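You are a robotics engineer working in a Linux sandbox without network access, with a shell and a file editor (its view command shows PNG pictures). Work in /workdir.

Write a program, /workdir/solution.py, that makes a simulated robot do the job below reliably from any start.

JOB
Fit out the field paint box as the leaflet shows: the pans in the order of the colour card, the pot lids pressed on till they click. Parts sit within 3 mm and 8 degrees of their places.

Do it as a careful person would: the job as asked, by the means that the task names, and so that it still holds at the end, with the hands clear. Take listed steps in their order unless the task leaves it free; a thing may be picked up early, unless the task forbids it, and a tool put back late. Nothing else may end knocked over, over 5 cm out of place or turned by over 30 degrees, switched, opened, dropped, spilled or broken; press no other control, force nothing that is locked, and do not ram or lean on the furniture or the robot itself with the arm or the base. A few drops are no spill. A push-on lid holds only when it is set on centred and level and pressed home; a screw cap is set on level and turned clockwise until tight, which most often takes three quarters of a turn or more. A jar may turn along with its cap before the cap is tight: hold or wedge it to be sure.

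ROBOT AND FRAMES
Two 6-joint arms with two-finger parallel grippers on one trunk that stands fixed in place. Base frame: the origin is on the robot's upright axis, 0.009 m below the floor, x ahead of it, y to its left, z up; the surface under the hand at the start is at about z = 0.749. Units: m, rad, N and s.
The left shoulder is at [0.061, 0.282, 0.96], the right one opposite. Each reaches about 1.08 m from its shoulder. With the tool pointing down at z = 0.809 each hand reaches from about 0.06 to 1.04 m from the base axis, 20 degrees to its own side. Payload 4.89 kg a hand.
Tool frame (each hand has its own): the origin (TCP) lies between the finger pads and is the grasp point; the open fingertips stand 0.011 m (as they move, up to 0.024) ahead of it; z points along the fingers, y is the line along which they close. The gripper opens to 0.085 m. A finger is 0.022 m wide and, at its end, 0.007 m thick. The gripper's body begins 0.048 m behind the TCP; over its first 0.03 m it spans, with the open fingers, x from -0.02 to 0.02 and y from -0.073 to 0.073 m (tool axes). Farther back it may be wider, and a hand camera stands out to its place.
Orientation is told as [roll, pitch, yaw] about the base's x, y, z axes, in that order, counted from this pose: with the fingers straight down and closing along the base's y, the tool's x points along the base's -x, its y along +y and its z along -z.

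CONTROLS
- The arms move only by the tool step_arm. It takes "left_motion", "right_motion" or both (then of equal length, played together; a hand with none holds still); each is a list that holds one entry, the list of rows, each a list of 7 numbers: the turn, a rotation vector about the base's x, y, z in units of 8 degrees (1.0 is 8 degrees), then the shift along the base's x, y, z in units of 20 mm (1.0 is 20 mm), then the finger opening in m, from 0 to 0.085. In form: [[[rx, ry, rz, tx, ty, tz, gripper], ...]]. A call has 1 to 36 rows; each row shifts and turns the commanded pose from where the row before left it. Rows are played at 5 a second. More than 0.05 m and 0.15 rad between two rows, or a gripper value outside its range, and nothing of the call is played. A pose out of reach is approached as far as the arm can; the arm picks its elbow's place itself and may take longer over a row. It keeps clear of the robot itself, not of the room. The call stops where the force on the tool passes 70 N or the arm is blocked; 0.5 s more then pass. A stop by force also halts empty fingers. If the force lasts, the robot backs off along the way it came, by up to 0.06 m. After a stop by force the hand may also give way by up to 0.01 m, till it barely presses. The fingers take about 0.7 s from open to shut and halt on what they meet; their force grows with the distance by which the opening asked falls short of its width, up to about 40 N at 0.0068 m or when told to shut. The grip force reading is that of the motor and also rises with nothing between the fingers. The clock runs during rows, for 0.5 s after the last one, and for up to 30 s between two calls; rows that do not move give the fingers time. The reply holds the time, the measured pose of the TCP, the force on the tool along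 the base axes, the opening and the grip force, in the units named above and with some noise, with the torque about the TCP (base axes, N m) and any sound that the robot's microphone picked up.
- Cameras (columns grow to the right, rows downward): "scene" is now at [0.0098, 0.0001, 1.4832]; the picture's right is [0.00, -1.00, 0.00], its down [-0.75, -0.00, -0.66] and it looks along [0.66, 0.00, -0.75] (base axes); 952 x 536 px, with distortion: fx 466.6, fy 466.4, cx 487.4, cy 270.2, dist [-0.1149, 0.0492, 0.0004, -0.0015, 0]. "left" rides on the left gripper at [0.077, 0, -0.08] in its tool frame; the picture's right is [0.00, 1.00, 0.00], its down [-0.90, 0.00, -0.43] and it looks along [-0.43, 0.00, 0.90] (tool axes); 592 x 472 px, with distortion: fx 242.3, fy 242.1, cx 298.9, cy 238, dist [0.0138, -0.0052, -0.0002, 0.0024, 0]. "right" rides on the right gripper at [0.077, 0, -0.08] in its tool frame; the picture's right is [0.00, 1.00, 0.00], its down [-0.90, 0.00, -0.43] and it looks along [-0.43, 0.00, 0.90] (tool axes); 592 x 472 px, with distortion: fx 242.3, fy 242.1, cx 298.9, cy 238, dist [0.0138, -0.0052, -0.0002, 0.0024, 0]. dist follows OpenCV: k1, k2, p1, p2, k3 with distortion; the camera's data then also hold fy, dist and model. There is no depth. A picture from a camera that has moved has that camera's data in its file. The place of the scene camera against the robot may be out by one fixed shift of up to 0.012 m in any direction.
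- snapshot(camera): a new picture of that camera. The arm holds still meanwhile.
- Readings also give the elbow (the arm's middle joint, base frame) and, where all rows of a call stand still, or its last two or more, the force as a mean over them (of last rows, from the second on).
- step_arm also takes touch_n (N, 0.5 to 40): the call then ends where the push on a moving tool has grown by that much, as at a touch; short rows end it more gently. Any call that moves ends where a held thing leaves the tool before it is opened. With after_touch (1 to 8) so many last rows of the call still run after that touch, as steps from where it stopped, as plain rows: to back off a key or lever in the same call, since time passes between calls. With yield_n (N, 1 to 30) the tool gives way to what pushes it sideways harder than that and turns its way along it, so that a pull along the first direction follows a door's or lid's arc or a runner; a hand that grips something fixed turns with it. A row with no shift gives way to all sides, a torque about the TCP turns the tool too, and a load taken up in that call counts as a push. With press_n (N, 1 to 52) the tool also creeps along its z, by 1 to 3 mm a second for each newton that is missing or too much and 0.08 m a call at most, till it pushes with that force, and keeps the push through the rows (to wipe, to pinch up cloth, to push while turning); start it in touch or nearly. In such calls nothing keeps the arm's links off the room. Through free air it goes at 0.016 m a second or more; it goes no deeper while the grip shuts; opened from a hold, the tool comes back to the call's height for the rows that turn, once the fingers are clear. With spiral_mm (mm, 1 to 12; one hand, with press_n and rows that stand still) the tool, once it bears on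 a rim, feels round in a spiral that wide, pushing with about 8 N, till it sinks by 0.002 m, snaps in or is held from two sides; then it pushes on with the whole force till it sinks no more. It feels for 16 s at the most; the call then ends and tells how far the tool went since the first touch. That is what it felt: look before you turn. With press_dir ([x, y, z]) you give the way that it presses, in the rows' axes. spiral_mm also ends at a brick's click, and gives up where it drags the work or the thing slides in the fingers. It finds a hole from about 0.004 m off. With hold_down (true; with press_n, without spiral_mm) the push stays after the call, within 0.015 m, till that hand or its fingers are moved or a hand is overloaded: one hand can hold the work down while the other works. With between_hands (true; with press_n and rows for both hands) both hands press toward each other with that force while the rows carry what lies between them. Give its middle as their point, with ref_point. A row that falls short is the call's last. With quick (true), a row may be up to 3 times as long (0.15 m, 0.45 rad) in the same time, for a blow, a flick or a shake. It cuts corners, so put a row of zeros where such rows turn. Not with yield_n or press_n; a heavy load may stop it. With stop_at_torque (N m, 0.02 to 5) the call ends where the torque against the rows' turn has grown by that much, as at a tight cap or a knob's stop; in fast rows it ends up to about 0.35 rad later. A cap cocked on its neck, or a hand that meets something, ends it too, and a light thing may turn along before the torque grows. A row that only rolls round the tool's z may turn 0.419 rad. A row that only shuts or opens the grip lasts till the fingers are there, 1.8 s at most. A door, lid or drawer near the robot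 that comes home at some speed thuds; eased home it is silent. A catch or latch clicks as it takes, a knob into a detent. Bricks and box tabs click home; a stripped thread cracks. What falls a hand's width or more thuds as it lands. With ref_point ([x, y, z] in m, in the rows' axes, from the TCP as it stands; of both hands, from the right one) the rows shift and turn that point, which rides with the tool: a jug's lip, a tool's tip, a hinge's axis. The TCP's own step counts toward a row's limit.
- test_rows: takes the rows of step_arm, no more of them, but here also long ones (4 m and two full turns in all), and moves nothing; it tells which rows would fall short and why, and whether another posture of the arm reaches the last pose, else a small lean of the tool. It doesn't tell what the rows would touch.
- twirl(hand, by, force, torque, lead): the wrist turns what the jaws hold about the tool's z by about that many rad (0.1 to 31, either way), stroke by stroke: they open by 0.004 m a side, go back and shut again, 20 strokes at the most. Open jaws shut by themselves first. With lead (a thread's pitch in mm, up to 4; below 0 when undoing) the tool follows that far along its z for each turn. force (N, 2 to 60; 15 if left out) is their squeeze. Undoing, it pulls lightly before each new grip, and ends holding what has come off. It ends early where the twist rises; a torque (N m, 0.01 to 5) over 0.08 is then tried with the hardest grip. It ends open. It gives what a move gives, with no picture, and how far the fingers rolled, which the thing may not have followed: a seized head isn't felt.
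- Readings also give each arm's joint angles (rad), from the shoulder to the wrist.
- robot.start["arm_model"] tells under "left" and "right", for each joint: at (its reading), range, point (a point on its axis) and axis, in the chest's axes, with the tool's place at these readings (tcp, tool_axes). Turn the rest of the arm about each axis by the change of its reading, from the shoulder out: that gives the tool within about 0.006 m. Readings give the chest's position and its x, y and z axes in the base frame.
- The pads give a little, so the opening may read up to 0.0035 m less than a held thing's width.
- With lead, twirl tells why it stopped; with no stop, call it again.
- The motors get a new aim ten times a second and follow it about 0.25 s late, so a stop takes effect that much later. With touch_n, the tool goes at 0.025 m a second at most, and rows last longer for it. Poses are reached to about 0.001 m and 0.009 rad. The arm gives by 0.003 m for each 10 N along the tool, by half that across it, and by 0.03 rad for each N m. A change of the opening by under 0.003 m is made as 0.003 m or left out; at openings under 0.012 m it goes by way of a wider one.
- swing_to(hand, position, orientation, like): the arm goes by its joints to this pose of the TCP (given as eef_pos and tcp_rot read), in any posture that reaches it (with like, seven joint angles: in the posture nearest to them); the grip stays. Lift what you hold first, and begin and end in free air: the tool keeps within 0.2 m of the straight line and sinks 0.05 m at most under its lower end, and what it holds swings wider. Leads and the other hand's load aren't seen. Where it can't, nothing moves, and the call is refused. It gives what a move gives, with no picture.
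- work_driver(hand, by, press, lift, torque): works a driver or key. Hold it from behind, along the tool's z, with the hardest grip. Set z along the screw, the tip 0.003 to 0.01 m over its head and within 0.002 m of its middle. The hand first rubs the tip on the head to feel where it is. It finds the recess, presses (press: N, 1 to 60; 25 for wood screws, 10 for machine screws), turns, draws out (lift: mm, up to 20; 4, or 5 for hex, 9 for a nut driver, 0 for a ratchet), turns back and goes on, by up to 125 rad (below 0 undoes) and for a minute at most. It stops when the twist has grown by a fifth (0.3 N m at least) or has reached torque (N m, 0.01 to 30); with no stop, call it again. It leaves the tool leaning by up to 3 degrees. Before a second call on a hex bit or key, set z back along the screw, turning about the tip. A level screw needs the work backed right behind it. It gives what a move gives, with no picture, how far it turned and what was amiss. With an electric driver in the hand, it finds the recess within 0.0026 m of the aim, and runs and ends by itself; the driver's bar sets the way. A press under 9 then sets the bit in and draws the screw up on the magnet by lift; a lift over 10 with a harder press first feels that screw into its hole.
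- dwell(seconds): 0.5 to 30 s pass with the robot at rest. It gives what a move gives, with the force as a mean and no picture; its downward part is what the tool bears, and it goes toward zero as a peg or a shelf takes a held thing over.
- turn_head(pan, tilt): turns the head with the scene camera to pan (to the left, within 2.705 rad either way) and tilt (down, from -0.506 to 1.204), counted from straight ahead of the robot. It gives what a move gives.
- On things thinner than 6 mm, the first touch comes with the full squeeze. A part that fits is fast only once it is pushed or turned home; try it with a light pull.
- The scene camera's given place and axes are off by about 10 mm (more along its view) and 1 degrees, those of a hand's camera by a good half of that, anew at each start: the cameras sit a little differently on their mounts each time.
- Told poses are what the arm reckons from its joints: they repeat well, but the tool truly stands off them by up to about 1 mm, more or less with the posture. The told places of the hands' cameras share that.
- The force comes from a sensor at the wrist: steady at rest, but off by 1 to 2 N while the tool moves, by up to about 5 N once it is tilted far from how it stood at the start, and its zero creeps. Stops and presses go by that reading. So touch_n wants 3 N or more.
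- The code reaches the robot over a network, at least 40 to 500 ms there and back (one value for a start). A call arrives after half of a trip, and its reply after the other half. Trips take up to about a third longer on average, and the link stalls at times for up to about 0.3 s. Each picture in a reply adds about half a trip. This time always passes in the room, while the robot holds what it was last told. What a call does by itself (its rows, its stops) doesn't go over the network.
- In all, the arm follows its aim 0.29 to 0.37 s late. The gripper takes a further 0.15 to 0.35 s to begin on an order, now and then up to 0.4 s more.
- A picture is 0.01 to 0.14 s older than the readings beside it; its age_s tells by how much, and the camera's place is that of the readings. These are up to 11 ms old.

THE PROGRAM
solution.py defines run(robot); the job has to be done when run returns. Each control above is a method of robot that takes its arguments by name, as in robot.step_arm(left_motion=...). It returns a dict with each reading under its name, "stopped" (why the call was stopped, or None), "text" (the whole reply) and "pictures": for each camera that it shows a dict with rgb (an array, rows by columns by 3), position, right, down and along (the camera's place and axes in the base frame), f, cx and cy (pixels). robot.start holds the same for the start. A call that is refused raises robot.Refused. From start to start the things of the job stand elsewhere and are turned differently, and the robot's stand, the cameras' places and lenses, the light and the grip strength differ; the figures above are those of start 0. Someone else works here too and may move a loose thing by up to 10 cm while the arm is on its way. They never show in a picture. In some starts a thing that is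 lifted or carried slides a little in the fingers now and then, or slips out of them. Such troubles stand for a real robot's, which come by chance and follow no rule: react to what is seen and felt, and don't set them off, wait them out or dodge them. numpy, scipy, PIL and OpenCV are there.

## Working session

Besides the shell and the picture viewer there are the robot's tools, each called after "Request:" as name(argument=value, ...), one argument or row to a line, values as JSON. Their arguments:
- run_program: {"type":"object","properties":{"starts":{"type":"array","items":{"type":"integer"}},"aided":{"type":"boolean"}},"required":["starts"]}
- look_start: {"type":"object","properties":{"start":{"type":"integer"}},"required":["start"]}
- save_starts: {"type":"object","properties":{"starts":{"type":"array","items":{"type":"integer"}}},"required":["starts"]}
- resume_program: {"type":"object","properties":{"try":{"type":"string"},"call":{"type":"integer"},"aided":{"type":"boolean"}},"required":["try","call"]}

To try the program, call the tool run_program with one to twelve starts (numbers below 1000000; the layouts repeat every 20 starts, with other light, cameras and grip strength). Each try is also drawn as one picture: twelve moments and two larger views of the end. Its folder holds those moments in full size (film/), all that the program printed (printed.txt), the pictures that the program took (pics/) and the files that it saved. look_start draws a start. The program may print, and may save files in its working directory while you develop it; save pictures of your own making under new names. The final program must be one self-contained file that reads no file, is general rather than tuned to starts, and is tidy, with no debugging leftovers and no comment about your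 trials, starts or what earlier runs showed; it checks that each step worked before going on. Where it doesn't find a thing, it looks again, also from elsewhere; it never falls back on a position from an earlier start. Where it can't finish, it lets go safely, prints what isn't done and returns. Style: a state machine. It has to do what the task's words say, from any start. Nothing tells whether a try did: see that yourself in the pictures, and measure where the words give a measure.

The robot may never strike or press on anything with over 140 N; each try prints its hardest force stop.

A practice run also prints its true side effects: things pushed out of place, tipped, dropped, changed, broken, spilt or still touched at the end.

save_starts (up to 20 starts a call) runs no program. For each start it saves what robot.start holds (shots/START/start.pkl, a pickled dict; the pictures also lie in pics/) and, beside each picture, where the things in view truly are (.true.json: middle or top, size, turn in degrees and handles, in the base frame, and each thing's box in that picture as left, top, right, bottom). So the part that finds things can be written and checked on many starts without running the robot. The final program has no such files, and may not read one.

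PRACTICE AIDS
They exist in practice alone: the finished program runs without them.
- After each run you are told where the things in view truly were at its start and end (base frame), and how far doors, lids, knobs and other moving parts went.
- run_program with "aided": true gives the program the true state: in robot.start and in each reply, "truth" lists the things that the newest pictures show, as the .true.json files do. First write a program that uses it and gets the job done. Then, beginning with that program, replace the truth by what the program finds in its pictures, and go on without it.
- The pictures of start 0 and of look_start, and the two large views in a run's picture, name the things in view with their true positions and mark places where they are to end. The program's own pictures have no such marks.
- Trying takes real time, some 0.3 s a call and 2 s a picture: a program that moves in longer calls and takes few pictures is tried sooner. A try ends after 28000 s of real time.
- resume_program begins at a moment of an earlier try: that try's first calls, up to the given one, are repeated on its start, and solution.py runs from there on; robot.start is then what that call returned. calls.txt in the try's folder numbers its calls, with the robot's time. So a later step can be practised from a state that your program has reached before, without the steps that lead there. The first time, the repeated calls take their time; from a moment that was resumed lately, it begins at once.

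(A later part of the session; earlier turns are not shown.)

```bash
cd /workdir && ls && cat build.sh && grep -n "def cast" -A12 src/d_view.py; grep -n "\.cast(" src/*.py dev/*.py; awk 'length>120 {print FILENAME": "FNR": "$0}' src/*.py; python3 dev/lint.py
```

```text
build.sh
dev
pics
runs
shots
solution.py
src
start0
tmp
#!/bin/bash
# dev build: build.sh [maxcalls];  final: build.sh final
cd /workdir
if [ "$1" = final ]; then cat src/[a-z]_*.py | grep -v 'note("' > solution.py
else (cat src/[a-z]_*.py dev/log.py; echo "_MAXCALLS=${1:-1500}; _MAXSETBACKS=${2:-6}") > solution.py; fi
python3 -c "import ast;ast.parse(open('/workdir/solution.py').read())"; wc -l solution.py
38:    def cast(self, pixels, height):
39-        """The points at this height that the pixels show."""
40-        matrix = np.array([[self.focal[0], 0, self.middle[0]], [0, self.focal[1], self.middle[1]], [0, 0, 1]])
41-        flat = cv2.undistortPoints(np.array(pixels, float).reshape(-1, 1, 2), matrix, self.lens)[:, 0]
42-        rays = np.c_[flat, np.ones(len(flat))] @ self.pose[:3, :3].T
43-        return self.eye + rays * (height - self.eye[2]) / rays[:, 2:]
44-
45-    def masked(self, clear):
46-        view = copy(self)
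47-        view.clear = clear
48-        return view
49-
50-    def unmasked(self):
dev/dims.py:30:    v=RV('005_start0',8); ends=v.cast([(591-(163+(1367-1040)/2),471-(155+10/2)),(591-(163+(1387-1040)/2),471-(155+322/2))],.7635); print(ends)
dev/dims.py:33:    p=G(4)[1].cast([G(4)[1].project(np.array((0.687,0.2,0.765)))-[11,-21]],.769)[0]
dev/dims.py:35:    v=RV('005_start0',23,1); p=v.cast([(591-(163+(1308-1040)/2),471-(155+(538-380)/2))],.770)[0]
src/c_parts.py: 127:                                       Seat("eraser", ERASER, (-60, -96, 7), yaw=-90 * DEG, bracket=(17.5, (26, 9, 5.5)))]
src/h_job.py: 196:         for part in found: note("found", part.kind.name, part.share, carry(inverse(bench.box), part.place) * 1000, tilt(part.pose) / DEG)
src/h_job.py: 245:         note("sits", seat.name, len(views), seen.share, untwist(inverse(due.pose) @ seen.pose) * np.repeat([1000, 1 / DEG], 3))
src/h_job.py: 321:                 note("plan", self.seat and self.seat.name, arm.name, "yaw", heading(tool) / DEG, "lean", 180 - tilt(tool) / DEG, "aside" if landing is not None else "", len(out_of_reach))
src/h_job.py: 349:         note("gripped", (arm.width - grasp.width) * 1000, arm.read("gripper_force"), arm.read("contact_force"), (arm.pose - tool)[:3, 3] * 1000)
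src/h_job.py: 372:         note("in hand", seen.share, untwist(inverse(arm.pose) @ seen.pose @ inverse(frame(self.hold[:3, :3]))) * np.repeat([1000, 1 / DEG], 3) - np.r_[self.hold[:3, 3] * 1000, 0, 0, 0])
src/h_job.py: 387:         note("lowered", (self.arm.pose @ self.hold - pose)[:3, 3] * 1000, self.arm.read("contact_force"), bool(self.link.reading["stopped"]))
unused def cast
unused local recalibrate tints
unused local recalibrate tints
undefined set()
```

```bash
cd /workdir && cat src/a_head.py src/b_shapes.py src/c_parts.py src/d_view.py
```

```text
"""Fits out the field paint box as its leaflet shows."""

import itertools
from collections import Counter
from copy import copy
from dataclasses import dataclass, field
from enum import Enum, auto
from functools import cache, cached_property

import cv2
import numpy as np
from scipy.optimize import least_squares, linear_sum_assignment
from scipy.spatial.transform import Rotation

MM = 0.001
DEG = np.pi / 180
X, Y, Z = np.eye(3)


# ---------------------------------------------------------------- poses (4 x 4 matrices)

def frame(rotation=np.eye(3), position=(0, 0, 0)):
    pose = np.eye(4)
    pose[:3, :3], pose[:3, 3] = rotation, position
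    return pose


def shift(x=0.0, y=0.0, z=0.0):
    return frame(position=(x, y, z))


def turn(x=0.0, y=0.0, z=0.0):
    return frame(Rotation.from_euler("xyz", [x, y, z]).as_matrix())


def twist(step):
    """The pose for a shift and a rotation vector, six numbers in all."""
    return frame(Rotation.from_rotvec(step[3:]).as_matrix(), step[:3])


def untwist(pose):
    return np.r_[pose[:3, 3], Rotation.from_matrix(pose[:3, :3]).as_rotvec()]


def inverse(pose):
    return frame(pose[:3, :3].T, -pose[:3, :3].T @ pose[:3, 3])


def carry(pose, points):
    return np.asarray(points) @ pose[:3, :3].T + pose[:3, 3]


def unit(vectors):
    return vectors / np.maximum(np.linalg.norm(vectors, axis=-1, keepdims=True), 1e-12)


def distance(a, b):
    return float(np.linalg.norm(a[:3, 3] - b[:3, 3]))


def angle(a, b):
    return float(np.arccos(np.clip((np.trace(a[:3, :3].T @ b[:3, :3]) - 1) / 2, -1, 1)))


def tilt(pose):
    return float(np.arccos(np.clip(pose[2, 2], -1, 1)))


def heading(pose):
    """The yaw of a pose, taken from its y axis."""
    return float(np.arctan2(-pose[0, 1], pose[1, 1]))


def squared(pose, direction):
    """The pose, turned about its origin till its nearest axis lies along direction."""
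    along = direction @ pose[:3, :3]
    k = np.argmax(abs(along))
    cross = np.cross(pose[:3, k] * np.sign(along[k]), direction)
    swing = Rotation.from_rotvec(unit(cross) * np.arcsin(np.linalg.norm(cross)))
    return frame(swing.as_matrix() @ pose[:3, :3], pose[:3, 3])


def corners(low, high):
    return np.array(list(itertools.product(*zip(low, high))), float)


# ---------------------------------------------------------------- edge models
# An edge model is a table with one row for each sample point of an edge. The columns:
POINT, TANGENT, FACE_A, FACE_B = (slice(i, i + 3) for i in (0, 3, 6, 9))
LENGTH = 12    # of the piece of edge that the point stands for
CONTRAST = 13  # 1: darker inside the outline than outside, -1: lighter, 0: not known
ROUNDED = 14   # 1: on a round surface, so seen only as a silhouette


def line(start, end, face_a, face_b, contrast=0, rounded=0, spacing=3.0):
    """Samples of a straight edge between two faces. Lengths are given in mm."""
    start, end = np.array(start, float), np.array(end, float)
    length = np.linalg.norm(end - start)
    count = max(1, round(length / spacing) - 1)
    return np.array([np.r_[(start + share * (end - start)) * MM, unit(end - start), face_a, face_b,
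                           length / count * MM, contrast, rounded]
                     for share in np.arange(1, count + 1) / (count + 1)])


def rectangle(centre, size_x, size_y, contrast=0, spacing=3.0):
    """An outline drawn on a face that looks up."""
    points = centre + np.array([[1, 1, 0], [-1, 1, 0], [-1, -1, 0], [1, -1, 0]]) * [size_x, size_y, 0] / 2
    return np.vstack([line(points[i - 1], points[i], Z, Z, contrast, spacing=spacing) for i in range(4)])


def block(size, foot=(0, 0), centre=(0, 0, 0), contrast=0, spacing=3.0):
    """A block whose foot may be chamfered, by (width, height)."""
    half, edges = np.array(size) / 2, []
    for out in (X, Y, -X, -Y):
        along = np.cross(Z, out)
        top, knee, sole = ([centre + (out + end * along) * (half - inset) + z * Z for end in (-1, 1)]
                           for inset, z in ((0, half[2]), (0, foot[1] - half[2]), (foot[0], -half[2])))
        edges += [line(*top, Z, out, contrast, spacing=spacing), line(top[1], knee[1], out, along, spacing=spacing)]
        slope = unit(out * foot[1] - Z * foot[0]) if any(foot) else out
        edges += [line(*sole, slope, -Z, spacing=spacing), line(*knee, out, slope, rounded=1, spacing=spacing)]
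    return np.vstack(edges)


def spoke(bearing):
    return np.array([np.cos(bearing), np.sin(bearing), 0])


def circle(diameter, z, face=Z, contrast=0):
    """A cylinder's rim, or with a contrast the mouth of a hole."""
    count = round(diameter)
    return np.array([np.r_[(out * diameter / 2 + z * Z) * MM, np.cross(face, out), face, face if contrast else out,
                           np.pi * diameter / count * MM, contrast, 0]
                     for out in map(spoke, np.arange(count) * 2 * np.pi / count)])


def barrel(diameter, low, high, facets=24, contrast=0):
    """The silhouette of a cylinder's side."""
    half = np.pi / facets
    return np.vstack([line(spoke(b) * diameter / 2 + low * Z, spoke(b) * diameter / 2 + high * Z,
                           spoke(b - half), spoke(b + half), contrast, rounded=1)
                      for b in np.arange(facets) * 2 * half])


def laid_along_y(edges):
    edges = edges.copy()
    for columns in (POINT, TANGENT, FACE_A, FACE_B):
        edges[:, columns] = np.roll(edges[:, columns], -1, axis=1)
    return edges


def facing(edges, eye):
    """Which samples are seen from eye, a point (or several) in the model's frame."""
    sight = unit(eye[..., None, :] - edges[:, POINT])
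    a, b = (sight * edges[:, FACE_A]).sum(-1), (sight * edges[:, FACE_B]).sum(-1)
    front, back = np.maximum(a, b), np.minimum(a, b)
    return (front > 0) & ((back <= 0) | (back > 0.12) & (edges[:, ROUNDED] == 0))


# ---------------------------------------------------------------- the box and its parts (sizes in mm)
# The box's frame lies in the middle of the tray's floor, with x toward the open lid.

PATCHES = np.array([(167.3 + 27.32 * row, 1.0 + 37.22 * (2.5 - column), -1.6)
                    for row in (1, -1) for column in range(6)])
CARD_EDGES = np.vstack([rectangle(patch, 35.3, 32.7, contrast=1, spacing=8) for patch in PATCHES])
FLOOR_EDGES = np.vstack([line(-inward * half - along * reach, -inward * half + along * reach, inward, inward, spacing=8)
                         for axis, half, along, reach in ((X, 77.3, Y, 120), (Y, 128.3, X, 70))
                         for inward in (axis, -axis)])
BOX_EDGES = np.vstack([CARD_EDGES, FLOOR_EDGES])
BOX = (-84, -135, -6.3), (253, 135, 10)
BOX_SLABS = [((-84, -135, -9), (253, 135, 0)), ((-84, 128, -9), (253, 135, 10)), ((-84, -135, -9), (253, -128, 10)),
             ((-84, -135, -9), (-77, 135, 10)), ((77, -135, -9), (92, 135, 10)), ((246, -135, -9), (253, 135, 10)),
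             ((81, -135, -9), (88, 135, 15))]

MAT_ON_BOX = shift(80 * MM, 0, -6.3 * MM)
MAT = (-180, -410, -9), (180, 410, 0)
MAT_TINT = np.array([0.42, 0.48, 0.52])
TABLE = (-262, -700, -50), (600, 700, -9)
ELBOW_ROOM = 555 * MM  # to either side of the mat's middle


class Kind:
    """What one kind of part is like. Its frame lies in its middle, and the fingers close along its x."""

    def __init__(self, name, size, edges, skin, tint, bite, squash=0.0, hollow=0.0, period=180, rests=((0, 0),),
                 lookalikes=(), handles=(0,)):
        self.name, self.size, self.edges = name, np.array(size) * MM, np.vstack(edges)
        self.skin, self.tint = np.array(skin) * MM, tint  # where its colour shows, and that colour
        self.bite = bite * MM                             # how far down its sides the fingers go
        self.squash = squash * MM                         # how far each pad sinks into it
        self.hollow = hollow * MM                         # how far another part can sink into its top
        self.period = period * DEG                        # the turn about z after which it looks the same
        self.rests = [turn(x * DEG, y * DEG) for x, y in rests]
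        self.lookalikes = lookalikes                      # moves after which it looks nearly the same
        self.handles = handles                            # where along y it can be taken
        self.corners = corners(-self.size / 2, self.size / 2)

    def depth(self, pose):
        """How far the part reaches below its middle."""
        return -float((self.edges[:, POINT] @ pose[2, :3]).min())

    def upper_edges(self, pose):
        """The edges that stand clear of the shadow on the ground."""
        up = squared(pose, Z)[2, :3]
        edges = self.edges if self is BRUSH else self.edges[self.edges[:, POINT] @ up > 0]
        if self is PAN:  # its white upper face is lighter than anything beside it
            outline = edges[:, POINT] @ up > abs(self.size @ up) / 2 - 0.1 * MM
            outline &= (edges[:, ROUNDED] == 0) & (edges[:, CONTRAST] <= 0)
            edges[outline, CONTRAST] = -np.sign(np.cross(edges[outline, POINT], edges[outline, TANGENT]) @ up)
        return edges

    def twin(self, pose, like):
        """Of the poses in which the part looks the same, the one nearest to like."""
        if self is BRUSH:
            up = like[:3, 2] @ pose[:3, :3]
            pose = pose @ turn(y=np.arctan2(up[0], up[2]))
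        local = inverse(pose) @ like
        yaw = np.arctan2(local[1, 0] - local[0, 1], local[0, 0] + local[1, 1])
        return pose @ turn(z=round(yaw / self.period) * self.period)

    def settled(self, pose):
        """The pose without a tilt that is too slight to be true."""
        if self is BRUSH:
            pose = self.twin(pose, np.eye(4))
        level = squared(pose, Z)
        return level if abs(self.corners @ (pose - level)[2, :3]).max() < 1.5 * MM else pose

    def top_edges(self, pose):
        edges = self.upper_edges(pose)
        return edges[facing(edges, squared(pose, Z)[2, :3] + 0.01)]


def ring(diameter, z, count=12):
    return np.array([spoke(bearing) * diameter / 2 + z * Z for bearing in np.arange(count) * 2 * np.pi / count])


WHITE = (1.10, 1.15, 1.10)
ANY_FACE = ((0, 0), (180, 0), (90, 0), (-90, 0), (0, 90), (0, -90))
POCKETS = [np.array([0, 26 * (2.5 - i), 4]) for i in range(6)]
RAIL = Kind("rail", (37, 160, 8),
            [block((37, 160, 8), spacing=5)] + [rectangle(pocket, 31.1, 20.1, 1, 5) for pocket in POCKETS],
            [(0, y, 4) for y in range(-52, 53, 26)], (0.40, 0.43, 0.43), bite=6, hollow=4.5,
            lookalikes=[shift(y=26 * MM), shift(y=-26 * MM)], handles=(0, 26, -26))
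PAN = Kind("pan", (30, 19, 14), [block((30, 19, 14), (1.2, 3.5), contrast=-1), rectangle((0, 0, 7), 27.3, 16.2, 1)],
           ring(9, 7), WHITE, bite=7, rests=ANY_FACE, lookalikes=[turn(x=np.pi)])
POT = Kind("pot", (32, 32, 28),
           [block((32, 32, 21), (1.2, 3), (0, 0, -3.5)), circle(27, 14), circle(20.5, 14, contrast=1)],
           ring(23.7, 14), WHITE, bite=17, hollow=8.5, period=90, rests=ANY_FACE[:4])
LID = Kind("lid", (33, 33, 11), [circle(33, 5.5), circle(33, -5.5, -Z), circle(27, -5.5, -Z, 1), barrel(33, -5, 5)],
           ring(20, 5.5), (0.36, 0.72, 0.99), bite=8.5, period=1, rests=ANY_FACE[:4], lookalikes=[turn(x=np.pi)])
BRUSH = Kind("brush", (11, 122, 11),
             [laid_along_y(edges) for edges in
              (circle(9, -61, -Z), barrel(10.8, -58, -9, 12, 1), circle(11, -8, -Z), barrel(11, -8, 8, 12),
               circle(11, 8), barrel(10.8, 9, 58, 12, 1), circle(9, 61))],
             [(0, y, 0) for y in (-2, -1, 0, 1, 2)], (0.73, 0.57, 0.14), bite=9, handles=range(-60, 61, 12))
ERASER = Kind("eraser", (38, 20, 14), [block((38, 19.8, 14), (1.2, 3))], ring(10, 3), (0.71, 0.93, 0.79),
              bite=7, squash=1, rests=ANY_FACE[:4])
LONG = (RAIL, BRUSH)
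KINDS = (*LONG, POT, LID, ERASER, PAN)


@dataclass(eq=False)
class Seat:
    """A part's place: on the part in the carrier's seat, or else on the tray's floor."""
    name: str
    kind: Kind
    middle: tuple
    carrier: "Seat" = None
    patch: int = None
    yaw: float = 0.0
    bracket: tuple = None  # at either end along y: how far from the middle, and its size

    @property
    def pose(self):
        """In the box's frame."""
        base = self.carrier.pose if self.carrier else np.eye(4)
        return base @ shift(*np.multiply(self.middle, MM)) @ turn(z=self.yaw)


ROWS = {"far": 45.3, "near": -15.7}
RAILS = [Seat(f"{row} rail", RAIL, (x, 33.8, 4), bracket=(77, (43, 12, 5.5))) for row, x in ROWS.items()]
PANS = [Seat(f"pan {i + 1} of the card", PAN, POCKETS[i % 6] + 2 * Z, RAILS[i // 6], i) for i in range(12)]
POTS = [Seat(f"{row} pot", POT, (x, -96, 14), bracket=(14, (38, 10, 9))) for row, x in ROWS.items()]
LIDS = [Seat(f"lid of the {pot.name}", LID, (0, 0, 11.1), pot) for pot in POTS]
SEATS = RAILS + PANS + POTS + LIDS + [Seat("brush", BRUSH, (-60, 34, 9.7), bracket=(50, (18, 27, 9))),
                                      Seat("eraser", ERASER, (-60, -96, 7), yaw=-90 * DEG, bracket=(17.5, (26, 9, 5.5)))]


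# ---------------------------------------------------------------- pictures

def distinctness(slope):
    """0 for the relative slope of wood grain or a soft shadow, 1 for that of a thing's edge."""
    return np.clip((slope - 0.018) / 0.04, 0, 1)


class View:
    """A picture with the pose and the lens of its camera."""
    DIRECTIONS = 12
    BLACK = 25  # added to brightness in ratios, against the grain in the dark

    def __init__(self, picture, correction=np.eye(4)):
        self.rgb = np.asarray(picture["rgb"], np.float32)
        self.smooth = cv2.GaussianBlur(self.rgb, (0, 0), 0.6)
        axes = np.array([picture["right"], picture["down"], picture["along"]], float).T
        self.told = frame(Rotation.from_matrix(axes).as_matrix(), picture["position"])
        self.pose = self.told @ correction
        self.focal = np.array([picture["f"], picture.get("fy", picture["f"])])
        self.middle = np.array([picture["cx"], picture["cy"]])
        self.lens = np.array(picture.get("dist", np.zeros(5)), float)
        self.whole = np.pad(np.ones(np.subtract(self.rgb.shape[:2], 8), np.uint8), 4)
        self.clear = self.whole  # 1 where nothing is in the way

    @property
    def eye(self):
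        return self.pose[:3, 3]

    def project(self, points):
        local = (np.asarray(points) - self.eye) @ self.pose[:3, :3]
        flat = local[..., :2] / np.maximum(local[..., 2:], 1e-3)
        x, y = flat[..., 0], flat[..., 1]
        k1, k2, p1, p2, k3 = self.lens
        r = np.minimum(x * x + y * y, 3.0)
        radial = 1 + r * (k1 + r * (k2 + r * k3)) + 2 * (p1 * y.clip(-2, 2) + p2 * x.clip(-2, 2))
        return np.stack([x * radial + p2 * r, y * radial + p1 * r], -1) * self.focal + self.middle

    def cast(self, pixels, height):
        """The points at this height that the pixels show."""
        matrix = np.array([[self.focal[0], 0, self.middle[0]], [0, self.focal[1], self.middle[1]], [0, 0, 1]])
        flat = cv2.undistortPoints(np.array(pixels, float).reshape(-1, 1, 2), matrix, self.lens)[:, 0]
        rays = np.c_[flat, np.ones(len(flat))] @ self.pose[:3, :3].T
        return self.eye + rays * (height - self.eye[2]) / rays[:, 2:]

    def masked(self, clear):
        view = copy(self)
        view.clear = clear
        return view

    def unmasked(self):
        return self.masked(self.whole)

    def behind(self, bodies, margin=2):
        """This view without what the convex bodies with these corners hide."""
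        clear = self.clear.copy()
        for body in bodies:
            hull = cv2.convexHull(self.project(body).clip(-9999, 9999).round().astype(np.int32))
            cv2.fillConvexPoly(clear, hull, 0)
            cv2.polylines(clear, [hull], True, 0, 2 * margin + 1)
        return self.masked(clear)

    def shows(self, pixels):
        limit = np.array(self.clear.shape[::-1]) - 1
        index = np.clip(pixels.round(), 0, limit).astype(int)
        return self.clear[index[..., 1], index[..., 0]] > 0

    def sample(self, pixels, image=None):
        pixels = pixels.astype(np.float32)
        return cv2.remap(self.rgb if image is None else image, pixels[..., 0], pixels[..., 1],
                         cv2.INTER_CUBIC, borderMode=cv2.BORDER_REPLICATE)

    def colour(self, points, least):
        """The median colour at these points, or None if too few of them show."""
        pixels = self.project(points)
        seen = self.shows(pixels)
        return np.median(self.sample(pixels[None, seen])[0], axis=0) if seen.sum() >= least else None

    @cached_property
    def nearness(self):
        """For each direction, a map that is 100 on distinct edges across it and falls off beside them."""
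        dx, dy = (cv2.Sobel(self.smooth, -1, *order, scale=1 / 8) / (self.smooth + self.BLACK)
                  for order in ((1, 0), (0, 1)))
        channel = np.argmax(dx * dx + dy * dy, axis=2)[..., None]
        dx, dy = (np.take_along_axis(d, channel, 2)[..., 0] for d in (dx, dy))
        crests = cv2.Canny((dx * 1000).astype(np.int16), (dy * 1000).astype(np.int16), 15, 15, L2gradient=True)
        strength = 100 * distinctness(np.hypot(dx, dy)) * (crests > 0)
        bearing, maps = np.arctan2(dy, dx), []
        for k in range(self.DIRECTIONS):
            layer = (strength * (abs(np.cos(bearing - k * np.pi / self.DIRECTIONS)) > 0.94)).astype(np.uint8)
            for shape in (cv2.MORPH_CROSS, cv2.MORPH_RECT) * 2:
                layer = np.maximum(layer, cv2.subtract(cv2.dilate(layer, cv2.getStructuringElement(shape, (3, 3))), 22))
            maps.append(layer)
        return np.array(maps)

    def trace(self, points, tangents):
        """Where edge samples show: pixels, normals in the picture, and pixels per metre of edge."""
        pixels = self.project(points)
        along = (self.project(points + tangents * 1e-4) - pixels) / 1e-4
        return pixels, unit(along)[..., ::-1] * [-1, 1], np.linalg.norm(along, axis=-1)

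    def edges_beside(self, pixels, normals, contrast, reach):
        """How far along each normal the picture has an edge, and how distinct that is."""
        steps = np.arange(-np.ceil(reach) - 1, np.ceil(reach) + 1.1, 0.5)
        across = pixels[:, None] + normals[:, None] * steps[:, None]
        aside = (normals[:, ::-1] * [1, -1])[:, None]
        strips = [self.sample(across + k * aside, self.smooth) for k in (-1.5, -0.5, 0.5, 1.5)]
        profile = sum(strips) / 4
        slope = profile[:, 2:] - profile[:, :-2]
        slant = (strips[2] + strips[3] - strips[0] - strips[1])[:, 2:-2] / 4
        strength = np.linalg.norm(slope, axis=2)
        before, here, after = strength[:, :-2], strength[:, 1:-1], strength[:, 2:]
        peak = (here >= before) & (here > after) & (here > 1.7 * np.linalg.norm(slant, axis=2))
        peak &= slope[:, 1:-1].sum(2) * contrast[:, None] >= 0
        distinct = peak * distinctness((abs(slope[:, 1:-1]) / (profile[:, 2:-2] + self.BLACK)).max(2))
        place = steps[2:-2] + 0.25 * (before - after) / np.minimum(before - 2 * here + after, -1e-6)
        merit = distinct * np.sqrt(here) * np.exp(-0.7 * (steps[2:-2] / reach) ** 2)
        best = np.arange(len(pixels)), merit.argmax(1)
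        return np.where(merit[best] > 0, place[best], 0), distinct[best]


@dataclass
class Match:
    """The samples of a model that a view shows, and the edges found near them."""
    points: np.ndarray
    pixels: np.ndarray
    normals: np.ndarray
    lengths: np.ndarray
    offsets: np.ndarray
    distinct: np.ndarray

    def misses(self, view, pose):
        """How far, in pixels, the model at this pose lies from the edges that were found."""
        moved = view.project(carry(pose, self.points)) - self.pixels
        return ((moved * self.normals).sum(1) - self.offsets)[self.distinct > 0.1]


def match(edges, pose, view, reach):
    eye = carry(inverse(pose), view.eye)
    edges = edges[facing(edges, eye)]
    a_shows, b_shows = (((eye - edges[:, POINT]) * edges[:, face]).sum(1) > 0 for face in (FACE_A, FACE_B))
    edges[(edges[:, ROUNDED] > 0) & b_shows, CONTRAST] *= -1
    crease = a_shows & b_shows & (edges[:, FACE_A] != edges[:, FACE_B]).any(1)
    edges[crease, LENGTH] *= 0.4  # the light may leave both of its faces equally bright
    pixels, normals, scale = view.trace(carry(pose, edges[:, POINT]), edges[:, TANGENT] @ pose[:3, :3].T)
    seen = view.shows(pixels)
    edges, pixels, normals = edges[seen], pixels[seen], normals[seen]
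    found = view.edges_beside(pixels, normals, edges[:, CONTRAST], reach) if seen.any() else np.zeros((2, 0))
    return Match(edges[:, POINT], pixels, normals, scale[seen] * edges[:, LENGTH], *found)


def fit(edges, guess, views, slack, reaches=(4, 2.5, 1.5, 1.5)):
    """Moves a model onto the edges in the views. slack is the guess's doubt along and about its axes."""
    step = np.zeros(6)
    for reach in reaches:
        pose = guess @ twist(step)
        matches = [(view, match(edges, pose, view, reach)) for view in views]
        trials = [pose] + [guess @ twist(step + nudge) for nudge in np.eye(6) * 1e-5]
        miss, *nudged = [np.concatenate([m.misses(view, trial) for view, m in matches]) for trial in trials]
        jacobian = (np.array(nudged) - miss).T / 1e-5
        prior, change = np.diag(1 / np.square(slack)), np.zeros(6)
        for scale in (reach, reach / 2, reach / 3):
            weight = 1 / (1 + ((miss + jacobian @ change) / scale) ** 2)
            change = -np.linalg.solve(jacobian.T * weight @ jacobian + prior,
                                      jacobian.T * weight @ miss + prior @ step)
        step = step + change
    return guess @ twist(step)


def agreement(edges, pose, views):
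    """The share of a model's edges that the views bear out, and those edges' length in pixels."""
    matches = [match(edges, pose, view, 1.5) for view in views]
    total = sum(m.lengths.sum() for m in matches)
    borne_out = sum(m.lengths * m.distinct @ np.clip(1.8 - abs(m.offsets), 0, 1) for m in matches)
    return float(borne_out / max(total, 1)), float(total)


def evidence(share, length):
    """How much speaks for a pose, by its agreement."""
    return (share - 0.5) * length
```

```bash
cd /workdir && cat src/e_find.py src/e_room.py
```

```text
# ---------------------------------------------------------------- finding the box

def grid(low, high, step):
    """Points (rows along x, columns along y) in the plane z = 0."""
    x, y = np.meshgrid(np.arange(low[0], high[0], step), np.arange(low[1], high[1], step), indexing="ij")
    return np.stack([x, y, 0 * x], -1)


def inside(points, centre, half):
    return (abs(points[..., :2] - np.asarray(centre)[:2]) < half).all(-1)


def spot_box(view, near, span, heights, yaws, seated):
    """Finds the open box by its white tray and its card, within span of the pose near; or gives None."""
    step = 4
    plan = grid((-108, -160), (280, 160), step)
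    drawing = np.where(inside(plan, (84, 0), (168, 135)), 0.0, 0.3).astype(np.float32)
    drawing[inside(plan, (0, 0), (77, 128)) | inside(plan, (169, 0), (77, 128))] = 1
    for patch in PATCHES:
        drawing[inside(plan, patch, (18, 16))] = 0.25
    for seat in seated:
        drawing[inside(carry(inverse(seat.pose), plan * MM), (0, 0), seat.kind.size[:2] / 2)] = 0.3
    area = grid(plan[0, 0] - span / MM, plan[-1, -1] + span / MM, step) * MM
    whiteness = cv2.GaussianBlur(view.rgb.min(2), (0, 0), 1)
    best, pose = 0.55, None
    for height, yaw in itertools.product(heights, yaws):
        plane = near @ shift(z=height) @ turn(z=yaw)
        seen = view.sample(view.project(carry(plane, area)), whiteness)
        _, likeness, _, (column, row) = cv2.minMaxLoc(cv2.matchTemplate(seen, drawing, cv2.TM_CCOEFF_NORMED))
        if likeness > best:
            best, pose = likeness, plane @ shift(*area[row, column] - plan[0, 0] * MM)
    if pose is None:
        return None
    pose = fit(BOX_EDGES, pose, [view], [0.02, 0.02, 0.02, 0.01, 0.01, 0.1], (4, 4, 2.5, 1.5))
    return pose if agreement(BOX_EDGES, pose, [view])[0] > 0.6 else None


def calibrate(views, boxes):
    """Finds how a hand camera truly sits from views of the box, each with the box's pose as it shows there.

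    Returns the camera's correction and the box's pose, or None if the views do not agree."""
    matches = [match(BOX_EDGES, box, view, 1.5) for view, box in zip(views, boxes)]
    guess = squared(boxes[0], Z)

    def unpack(values):
        return twist(values[:6] * 1e-3), guess @ shift(*values[6:9] * MM) @ turn(z=values[9] * 1e-3)

    def misses(values):
        correction, box = unpack(values)
        for view in views:
            view.pose = view.told @ correction
        return np.concatenate([m.misses(view, box) for view, m in zip(views, matches)] + [values[:6] / 10])

    values = least_squares(misses, np.zeros(10), loss="soft_l1", f_scale=0.4).x
    return unpack(values) if np.percentile(abs(misses(values)), 85) < 1.5 else None


# ---------------------------------------------------------------- what stands where

@dataclass(eq=False)
class Part:
    kind: Kind
    pose: np.ndarray
    share: float = 1.0                         # of its edges that the pictures bore out
    tints: list = field(default_factory=list)  # its colour in each picture, where white is 1
    length: float = 0.0                        # of its edges in the pictures, in pixels

    @property
    def place(self):
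        return self.pose[:3, 3]

    @property
    def body(self):
        return carry(self.pose, self.kind.corners)

    @property
    def block(self):
        return self.pose, self.kind.size / 2

    @property
    def stump(self):
        """The block into which no other part can reach."""
        return self.pose @ shift(z=-self.kind.hollow / 2), (self.kind.size - self.kind.hollow * Z) / 2

    @property
    def upright(self):
        return self.kind is BRUSH or tilt(self.pose) < 50 * DEG

    @property
    def shows_paint(self):
        return self.kind is PAN and self.upright

    @property
    def skin(self):
        """Points at which its colour shows from above."""
        return carry(self.pose, self.kind.skin) if self.upright else self.place + ring(8, 4) * MM

    def is_at(self, goal):
        """Whether it sits at the goal, with a margin for what the pictures cannot tell."""
        off = abs(carry(inverse(goal), self.place))
        near = np.hypot(*off[:2]) < 2 * MM and off[2] < (3 if self.kind is LID else 2) * MM
        return near and angle(self.kind.twin(self.pose, goal), goal) < 4.5 * DEG


def gaps(points, blocks):
    """How far each point is from the nearest block (pose, half size); negative inside one."""
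    nearest = np.full(points.shape[:-1], np.inf)
    for pose, half in blocks:
        nearest = np.minimum(nearest, (abs((points - pose[:3, 3]) @ pose[:3, :3]) - half).max(-1))
    return nearest


def hides(other, part, eye):
    """Whether the other part stands between the part's upper edges and the eye."""
    points = carry(part.pose, part.kind.top_edges(part.pose)[:, POINT])
    sights = points + unit(eye - points) * np.arange(3, 70, 3)[:, None, None] * MM
    return gaps(sights, [other.block]).min() < 0


def slab(pose, low, high):
    """The block between two corners, given in mm in the pose's frame."""
    return pose @ shift(*np.add(low, high) / 2 * MM), np.subtract(high, low) / 2 * MM


class Bench:
    """The box on its mat, with the parts around it and in it."""

    def __init__(self, box):
        self.box, self.mat = box, box @ MAT_ON_BOX
        self.loose = []   # parts
        self.seated = []  # seats that have their parts

    def fitted(self, seat):
        return Part(seat.kind, self.box @ seat.pose)

    def open_seats(self):
        """The seats that can take a part now, in the leaflet's order."""
        return [seat for seat in SEATS if seat not in self.seated and seat.carrier in (None, *self.seated)]

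    def parts(self, *but):
        return ([part for part in self.loose if part not in but]
                + [self.fitted(seat) for seat in self.seated if seat not in but])

    def missing(self, kind):
        """How many parts of this kind are still to be found."""
        return (sum(seat.kind is kind and seat not in self.seated for seat in SEATS)
                - sum(part.kind is kind for part in self.loose))

    @property
    def ceiling(self):
        """A height at which a fingertip or a carried part passes over everything."""
        return max([self.mat[2, 3] + POT.size[2]] + [part.body[:, 2].max() for part in self.parts()]) + 12 * MM

    def fixtures(self):
        return [slab(self.mat, *ends) for ends in (TABLE, MAT)] + [slab(self.box, *ends) for ends in BOX_SLABS]

    def brackets(self):
        return [(self.box @ shift(seat.middle[0] * MM, (seat.middle[1] + end * seat.bracket[0]) * MM),
                 np.multiply(seat.bracket[1], (0.5, 0.5, 1)) * MM) for seat in SEATS if seat.bracket for end in (-1, 1)]

    def heights(self, points):
        """The height of the table, the mat, the box or what is seated in it, under each point."""
        top = np.zeros(len(points))
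        for pose, half in self.fixtures() + self.brackets() + [self.fitted(seat).block for seat in self.seated]:
            over = inside(carry(inverse(pose), points), (0, 0), half[:2])
            top[over] = np.maximum(top[over], pose[2, 3] + half[2])
        return top

    def tints(self, views, points):
        """The colours at these points, with each view's exposure and cast taken out by way of the mat."""
        bare = carry(self.mat, grid(MAT[0], MAT[1], 15).reshape(-1, 3) * MM)
        bare = bare[gaps(bare, [slab(self.box, *BOX)]) > 15 * MM]
        colours = [(view.colour(points, len(points) / 2), view.colour(bare, 20)) for view in views]
        return [colour / mat * MAT_TINT for colour, mat in colours if colour is not None and mat is not None]

    def unhidden(self, views, part, *but):
        """The views without what other parts hide of this one."""
        others = self.parts(part, *but)
        return [view.behind([other.body for other in others if hides(other, part, view.eye)]) for view in views]


# ---------------------------------------------------------------- finding the parts

TILE = 30 * MM
SHIFTS = grid((-16, -16), (17, 17), 2).reshape(-1, 3) * MM  # within a tile
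SURE = 0.74     # a part is there if the pictures bear out this share of its edges
IN_SIGHT = 300  # and if each shows so many pixels of them for a metre of their length


def best_views(views, place, count=3):
    """The nearest views that show a place and what is just around it."""
    around = place + ring(36, 0) * MM
    showing = [view for view in views if view.shows(view.project(around)).mean() > 0.7]
    return sorted(showing, key=lambda view: np.linalg.norm(view.eye - place))[:count]


def busy(view, place):
    """Whether edges meet near a place, as they do on every part."""
    pixels = view.project(place + grid((-TILE, -TILE), (TILE, TILE), 2 * MM).reshape(-1, 3))
    column, row = pixels[view.shows(pixels)].round().astype(int).T
    counts = (view.nearness[:, row, column] > 50).sum(1)
    return max(np.minimum(counts, np.roll(counts, k)).max() for k in (4, 5, 6)) > 8


def footings(bench, place, thorough):
    """The heights that a part on this tile may stand on, each with the ways it may lean there (rotation vectors)."""
    around = grid((-24, -24), (25, 25), 4).reshape(-1, 3) * MM
    heights = bench.heights(place + around)
    levels, counts = np.unique(heights.round(3), return_counts=True)
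    yield from ((level, np.zeros((1, 3))) for level in levels[counts > 20])
    axes, lifts = [unit(np.cross(heights @ around, Z))], [0] if len(levels) > 1 else []
    if thorough:
        axes = ring(2, 0, 8)
        lifts = np.arange(0, bench.heights(place + 2 * around).max() - levels[0] + 2 * MM, 5 * MM)
    leans = np.array([np.zeros(3)] + [axis * slope * DEG for axis in axes for slope in (18, 35)])
    yield from ((levels[0] + lift, leans) for lift in lifts)


def search_tile(kind, rest, ground, leans, relief, views):
    """The pose that suits the views best for a part at this rest on the tile around ground, with its score."""
    edges = kind.top_edges(rest)
    edges = edges[np.linspace(0, len(edges) - 1, min(len(edges), 50)).astype(int)]
    yaws = np.arange(0, kind.period if rest[2, 2] ** 2 > 0.5 else np.pi, min(10 * DEG, 9 * MM / kind.size.max()))
    spun = Rotation.from_rotvec(np.outer(yaws, Z)).as_matrix() @ rest[:3, :3]
    tips = (leans @ spun).reshape(-1, 3) * [min(1, 35 * MM / kind.size[1]), 1, 1]  # long parts pitch less
    rotations = spun.repeat(len(leans), axis=0) @ Rotation.from_rotvec(tips).as_matrix()
    poses = np.array([frame(rotation, ground + kind.depth(rotation) * Z) for rotation in rotations])
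    axes = poses[:, :3, :3].transpose(0, 2, 1)
    scores = np.where(poses[:, 2, 3:] > relief - 2 * MM, 0.0, -1.0)
    for view in views:
        rows, columns = view.clear.shape
        pixels, normals, _ = view.trace(edges[:, POINT] @ axes + poses[:, None, :3, 3], edges[:, TANGENT] @ axes)
        layer = (np.arctan2(normals[..., 1], normals[..., 0]) / np.pi * View.DIRECTIONS).round().astype(int)
        index = pixels.round().astype(int) @ [1, columns] + layer % View.DIRECTIONS * rows * columns
        top = ground + kind.size[2] * Z
        slide = (view.project(top + SHIFTS) - view.project(top)).round().astype(int) @ [1, columns]
        near = view.nearness.take(index[..., None] + slide, mode="clip")
        near[~view.shows(pixels)] = 50
        scores += near.sum(1, dtype=np.uint16) / (100 * len(views) * len(edges))
    i, j = np.unravel_index(scores.argmax(), scores.shape)
    return scores[i, j], shift(*SHIFTS[j]) @ poses[i]


def doubt(pose, millimetres, degrees):
    """Doubts along and about the outer axes, as slack along and about the pose's own."""
    return np.sqrt(np.square(np.array([millimetres, degrees]) * [[MM], [DEG]]) @ np.square(pose[:3, :3])).ravel()


def refit(kind, guess, views, rise=1.0, lean=2.0, reach=4.0):
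    """The part as the views show it near a guess, whose height (mm) and tilt (degrees) are in doubt by so much."""
    if not views:
        return Part(kind, guess, 0.0)
    edges = kind.upper_edges(guess)
    pose = fit(edges, guess, views, doubt(guess, (4, 4, rise), (lean, lean, 10)), (reach, reach, 2.5, 1.5, 1.5))
    poses = [fit(edges, pose, [view], (0.7 * MM,) * 3 + (0.2 * DEG,) * 3, (2.5,)) for view in views]
    shares, lengths = np.array([agreement(edges, seen, [view]) for seen, view in zip(poses, views)]).T
    return Part(kind, kind.twin(pose, guess), shares @ lengths / max(lengths.sum(), 1), length=lengths.sum())


def reread(kind, guess, views, **doubts):
    """As refit, but the poses in which the part looks nearly the same are weighed too."""
    first = refit(kind, guess, views, **doubts)
    others = [refit(kind, first.pose @ move, views, **doubts) for move in kind.lookalikes if first.share > 0.5]
    return max([first] + others, key=lambda part: evidence(part.share, part.length))


def in_fingers(kind, tool, hold, view):
    """A held part as the view shows it. It may have slid or turned between the pads since its pose was hold."""
    edges, views = kind.edges.copy(), [view.unmasked()]
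    edges[:, POINT] *= 1 - 2 * kind.squash / kind.size * hold[1, :3] ** 2
    if hold[2, 2] > -0.9:  # held aslant, its top may be in the shade
        edges[:, CONTRAST] = edges[:, CONTRAST].clip(0)

    def fitted(guess, millimetres, degrees, reaches):
        pose = fit(edges, tool @ guess, views, doubt(hold, millimetres, degrees), reaches)
        share, length = agreement(edges, pose, views)
        return Part(kind, kind.twin(pose, tool @ hold), share, length=length)

    best = fitted(hold, (0.3, 0.3, 0.03), (0.1, 0.1, 0.5), (1.5, 1.5))
    merit, full = best.share, max(1, 0.9 * best.length)
    for turned, out, aside in itertools.product((0, -12, 12, -24, 24), (0, 4), (0, -4, 4, -8, 8)):
        rarity = 0.08 + 0.015 * np.hypot(out, aside) + (0.2 if turned else 0)
        if merit + rarity < 1:
            guess = frame(turn(y=turned * DEG)[:3, :3] @ hold[:3, :3], hold[:3, 3] + np.array([aside, 0, out]) * MM)
            slid = fitted(guess, (0.3, 0.3, 0.6), (0.2, 3 if turned else 0.2, 0.7), (5, 4, 2.5, 1.5, 1.5))
            if (score := slid.share * min(1, slid.length / full) - rarity) > merit:
                best, merit = slid, score
    return best


def unlikeness(tints, samples):
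    """How far a colour is from a sample, measured by what grain, shadow and sheen can do to it."""
    tint, sample = np.median(tints, axis=0), np.median(samples, axis=0)
    miss, mean = tint - sample, (tint + sample) / 2
    spread = 0.035 ** 2 * np.eye(3) + 0.17 ** 2 * np.outer(mean, mean) + 0.07 ** 2
    return float(np.sqrt(miss @ np.linalg.solve(spread, miss)))


def guesses(bench, views, places, thorough):
    """Where missing parts may lie on the tiles at these places: each as its kind, a rough pose and if it is flat."""
    kinds = [kind for kind in KINDS if bench.missing(kind)]
    for place in places + 10 * MM * Z:
        near = best_views(views, place)
        if near and all(busy(view, place) for view in near[:2]):
            grounds = [(np.r_[place[:2], height], leans) for height, leans in footings(bench, place, thorough)]
            relief = bench.heights(place + SHIFTS)
            for kind in kinds:
                found = [(*search_tile(kind, rest, ground, leans, relief, near), len(leans) == 1)
                         for rest in (kind.rests if thorough or kind is PAN else kind.rests[:1])
                         for ground, leans in grounds]
                found.sort(key=lambda guess: -guess[0])
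                yield from ((kind, pose, flat) for score, pose, flat in found[:10 if thorough else 6] if score > 0.52)
    for part in map(bench.fitted, bench.open_seats()):
        if part.kind in kinds and inside(places, part.place, TILE).any():
            yield part.kind, part.pose, False


def find_parts(bench, views, places, thorough):
    """The parts on the tiles at these places that the bench does not know of yet."""
    views = [view.behind([part.body for part in bench.loose]) for view in views]
    candidates = []
    for kind, pose, flat in guesses(bench, views, places, thorough):
        near = best_views(views, pose[:3, 3], 4)
        doubts = {} if flat and kind not in LONG else {"rise": 3, "lean": 8}
        part = refit(kind, pose, near, **doubts)
        if part.share > 0.55:
            near = bench.unhidden(near, part)
            part = reread(kind, part.pose, near, **doubts)
        if part.share > SURE and part.length / len(near) > IN_SIGHT * kind.top_edges(part.pose)[:, LENGTH].sum():
            part.pose = kind.settled(part.pose)
            tints = bench.tints(near, part.skin)
            if part.shows_paint or any(unlikeness([tint], [kind.tint]) < 3.5 for tint in tints):
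                part.tints = tints if part.shows_paint else []
                candidates.append(part)
    candidates.sort(key=lambda part: -part.share - 0.1 * (part.kind is RAIL))
    parts = []
    for part in candidates:
        others, outline = parts + bench.parts(), part.kind.edges[:, POINT]
        below, core = carry(part.pose, outline) - 6 * MM * Z, carry(part.pose, outline / 2)
        borne = gaps(below, [other.block for other in others] + bench.fixtures() + bench.brackets()).min() < 0
        apart = gaps(core, [other.stump for other in others] + bench.fixtures()).min() > -MM
        if borne and apart and sum(other.kind is part.kind for other in parts) < bench.missing(part.kind):
            parts.append(part)
    return parts
```

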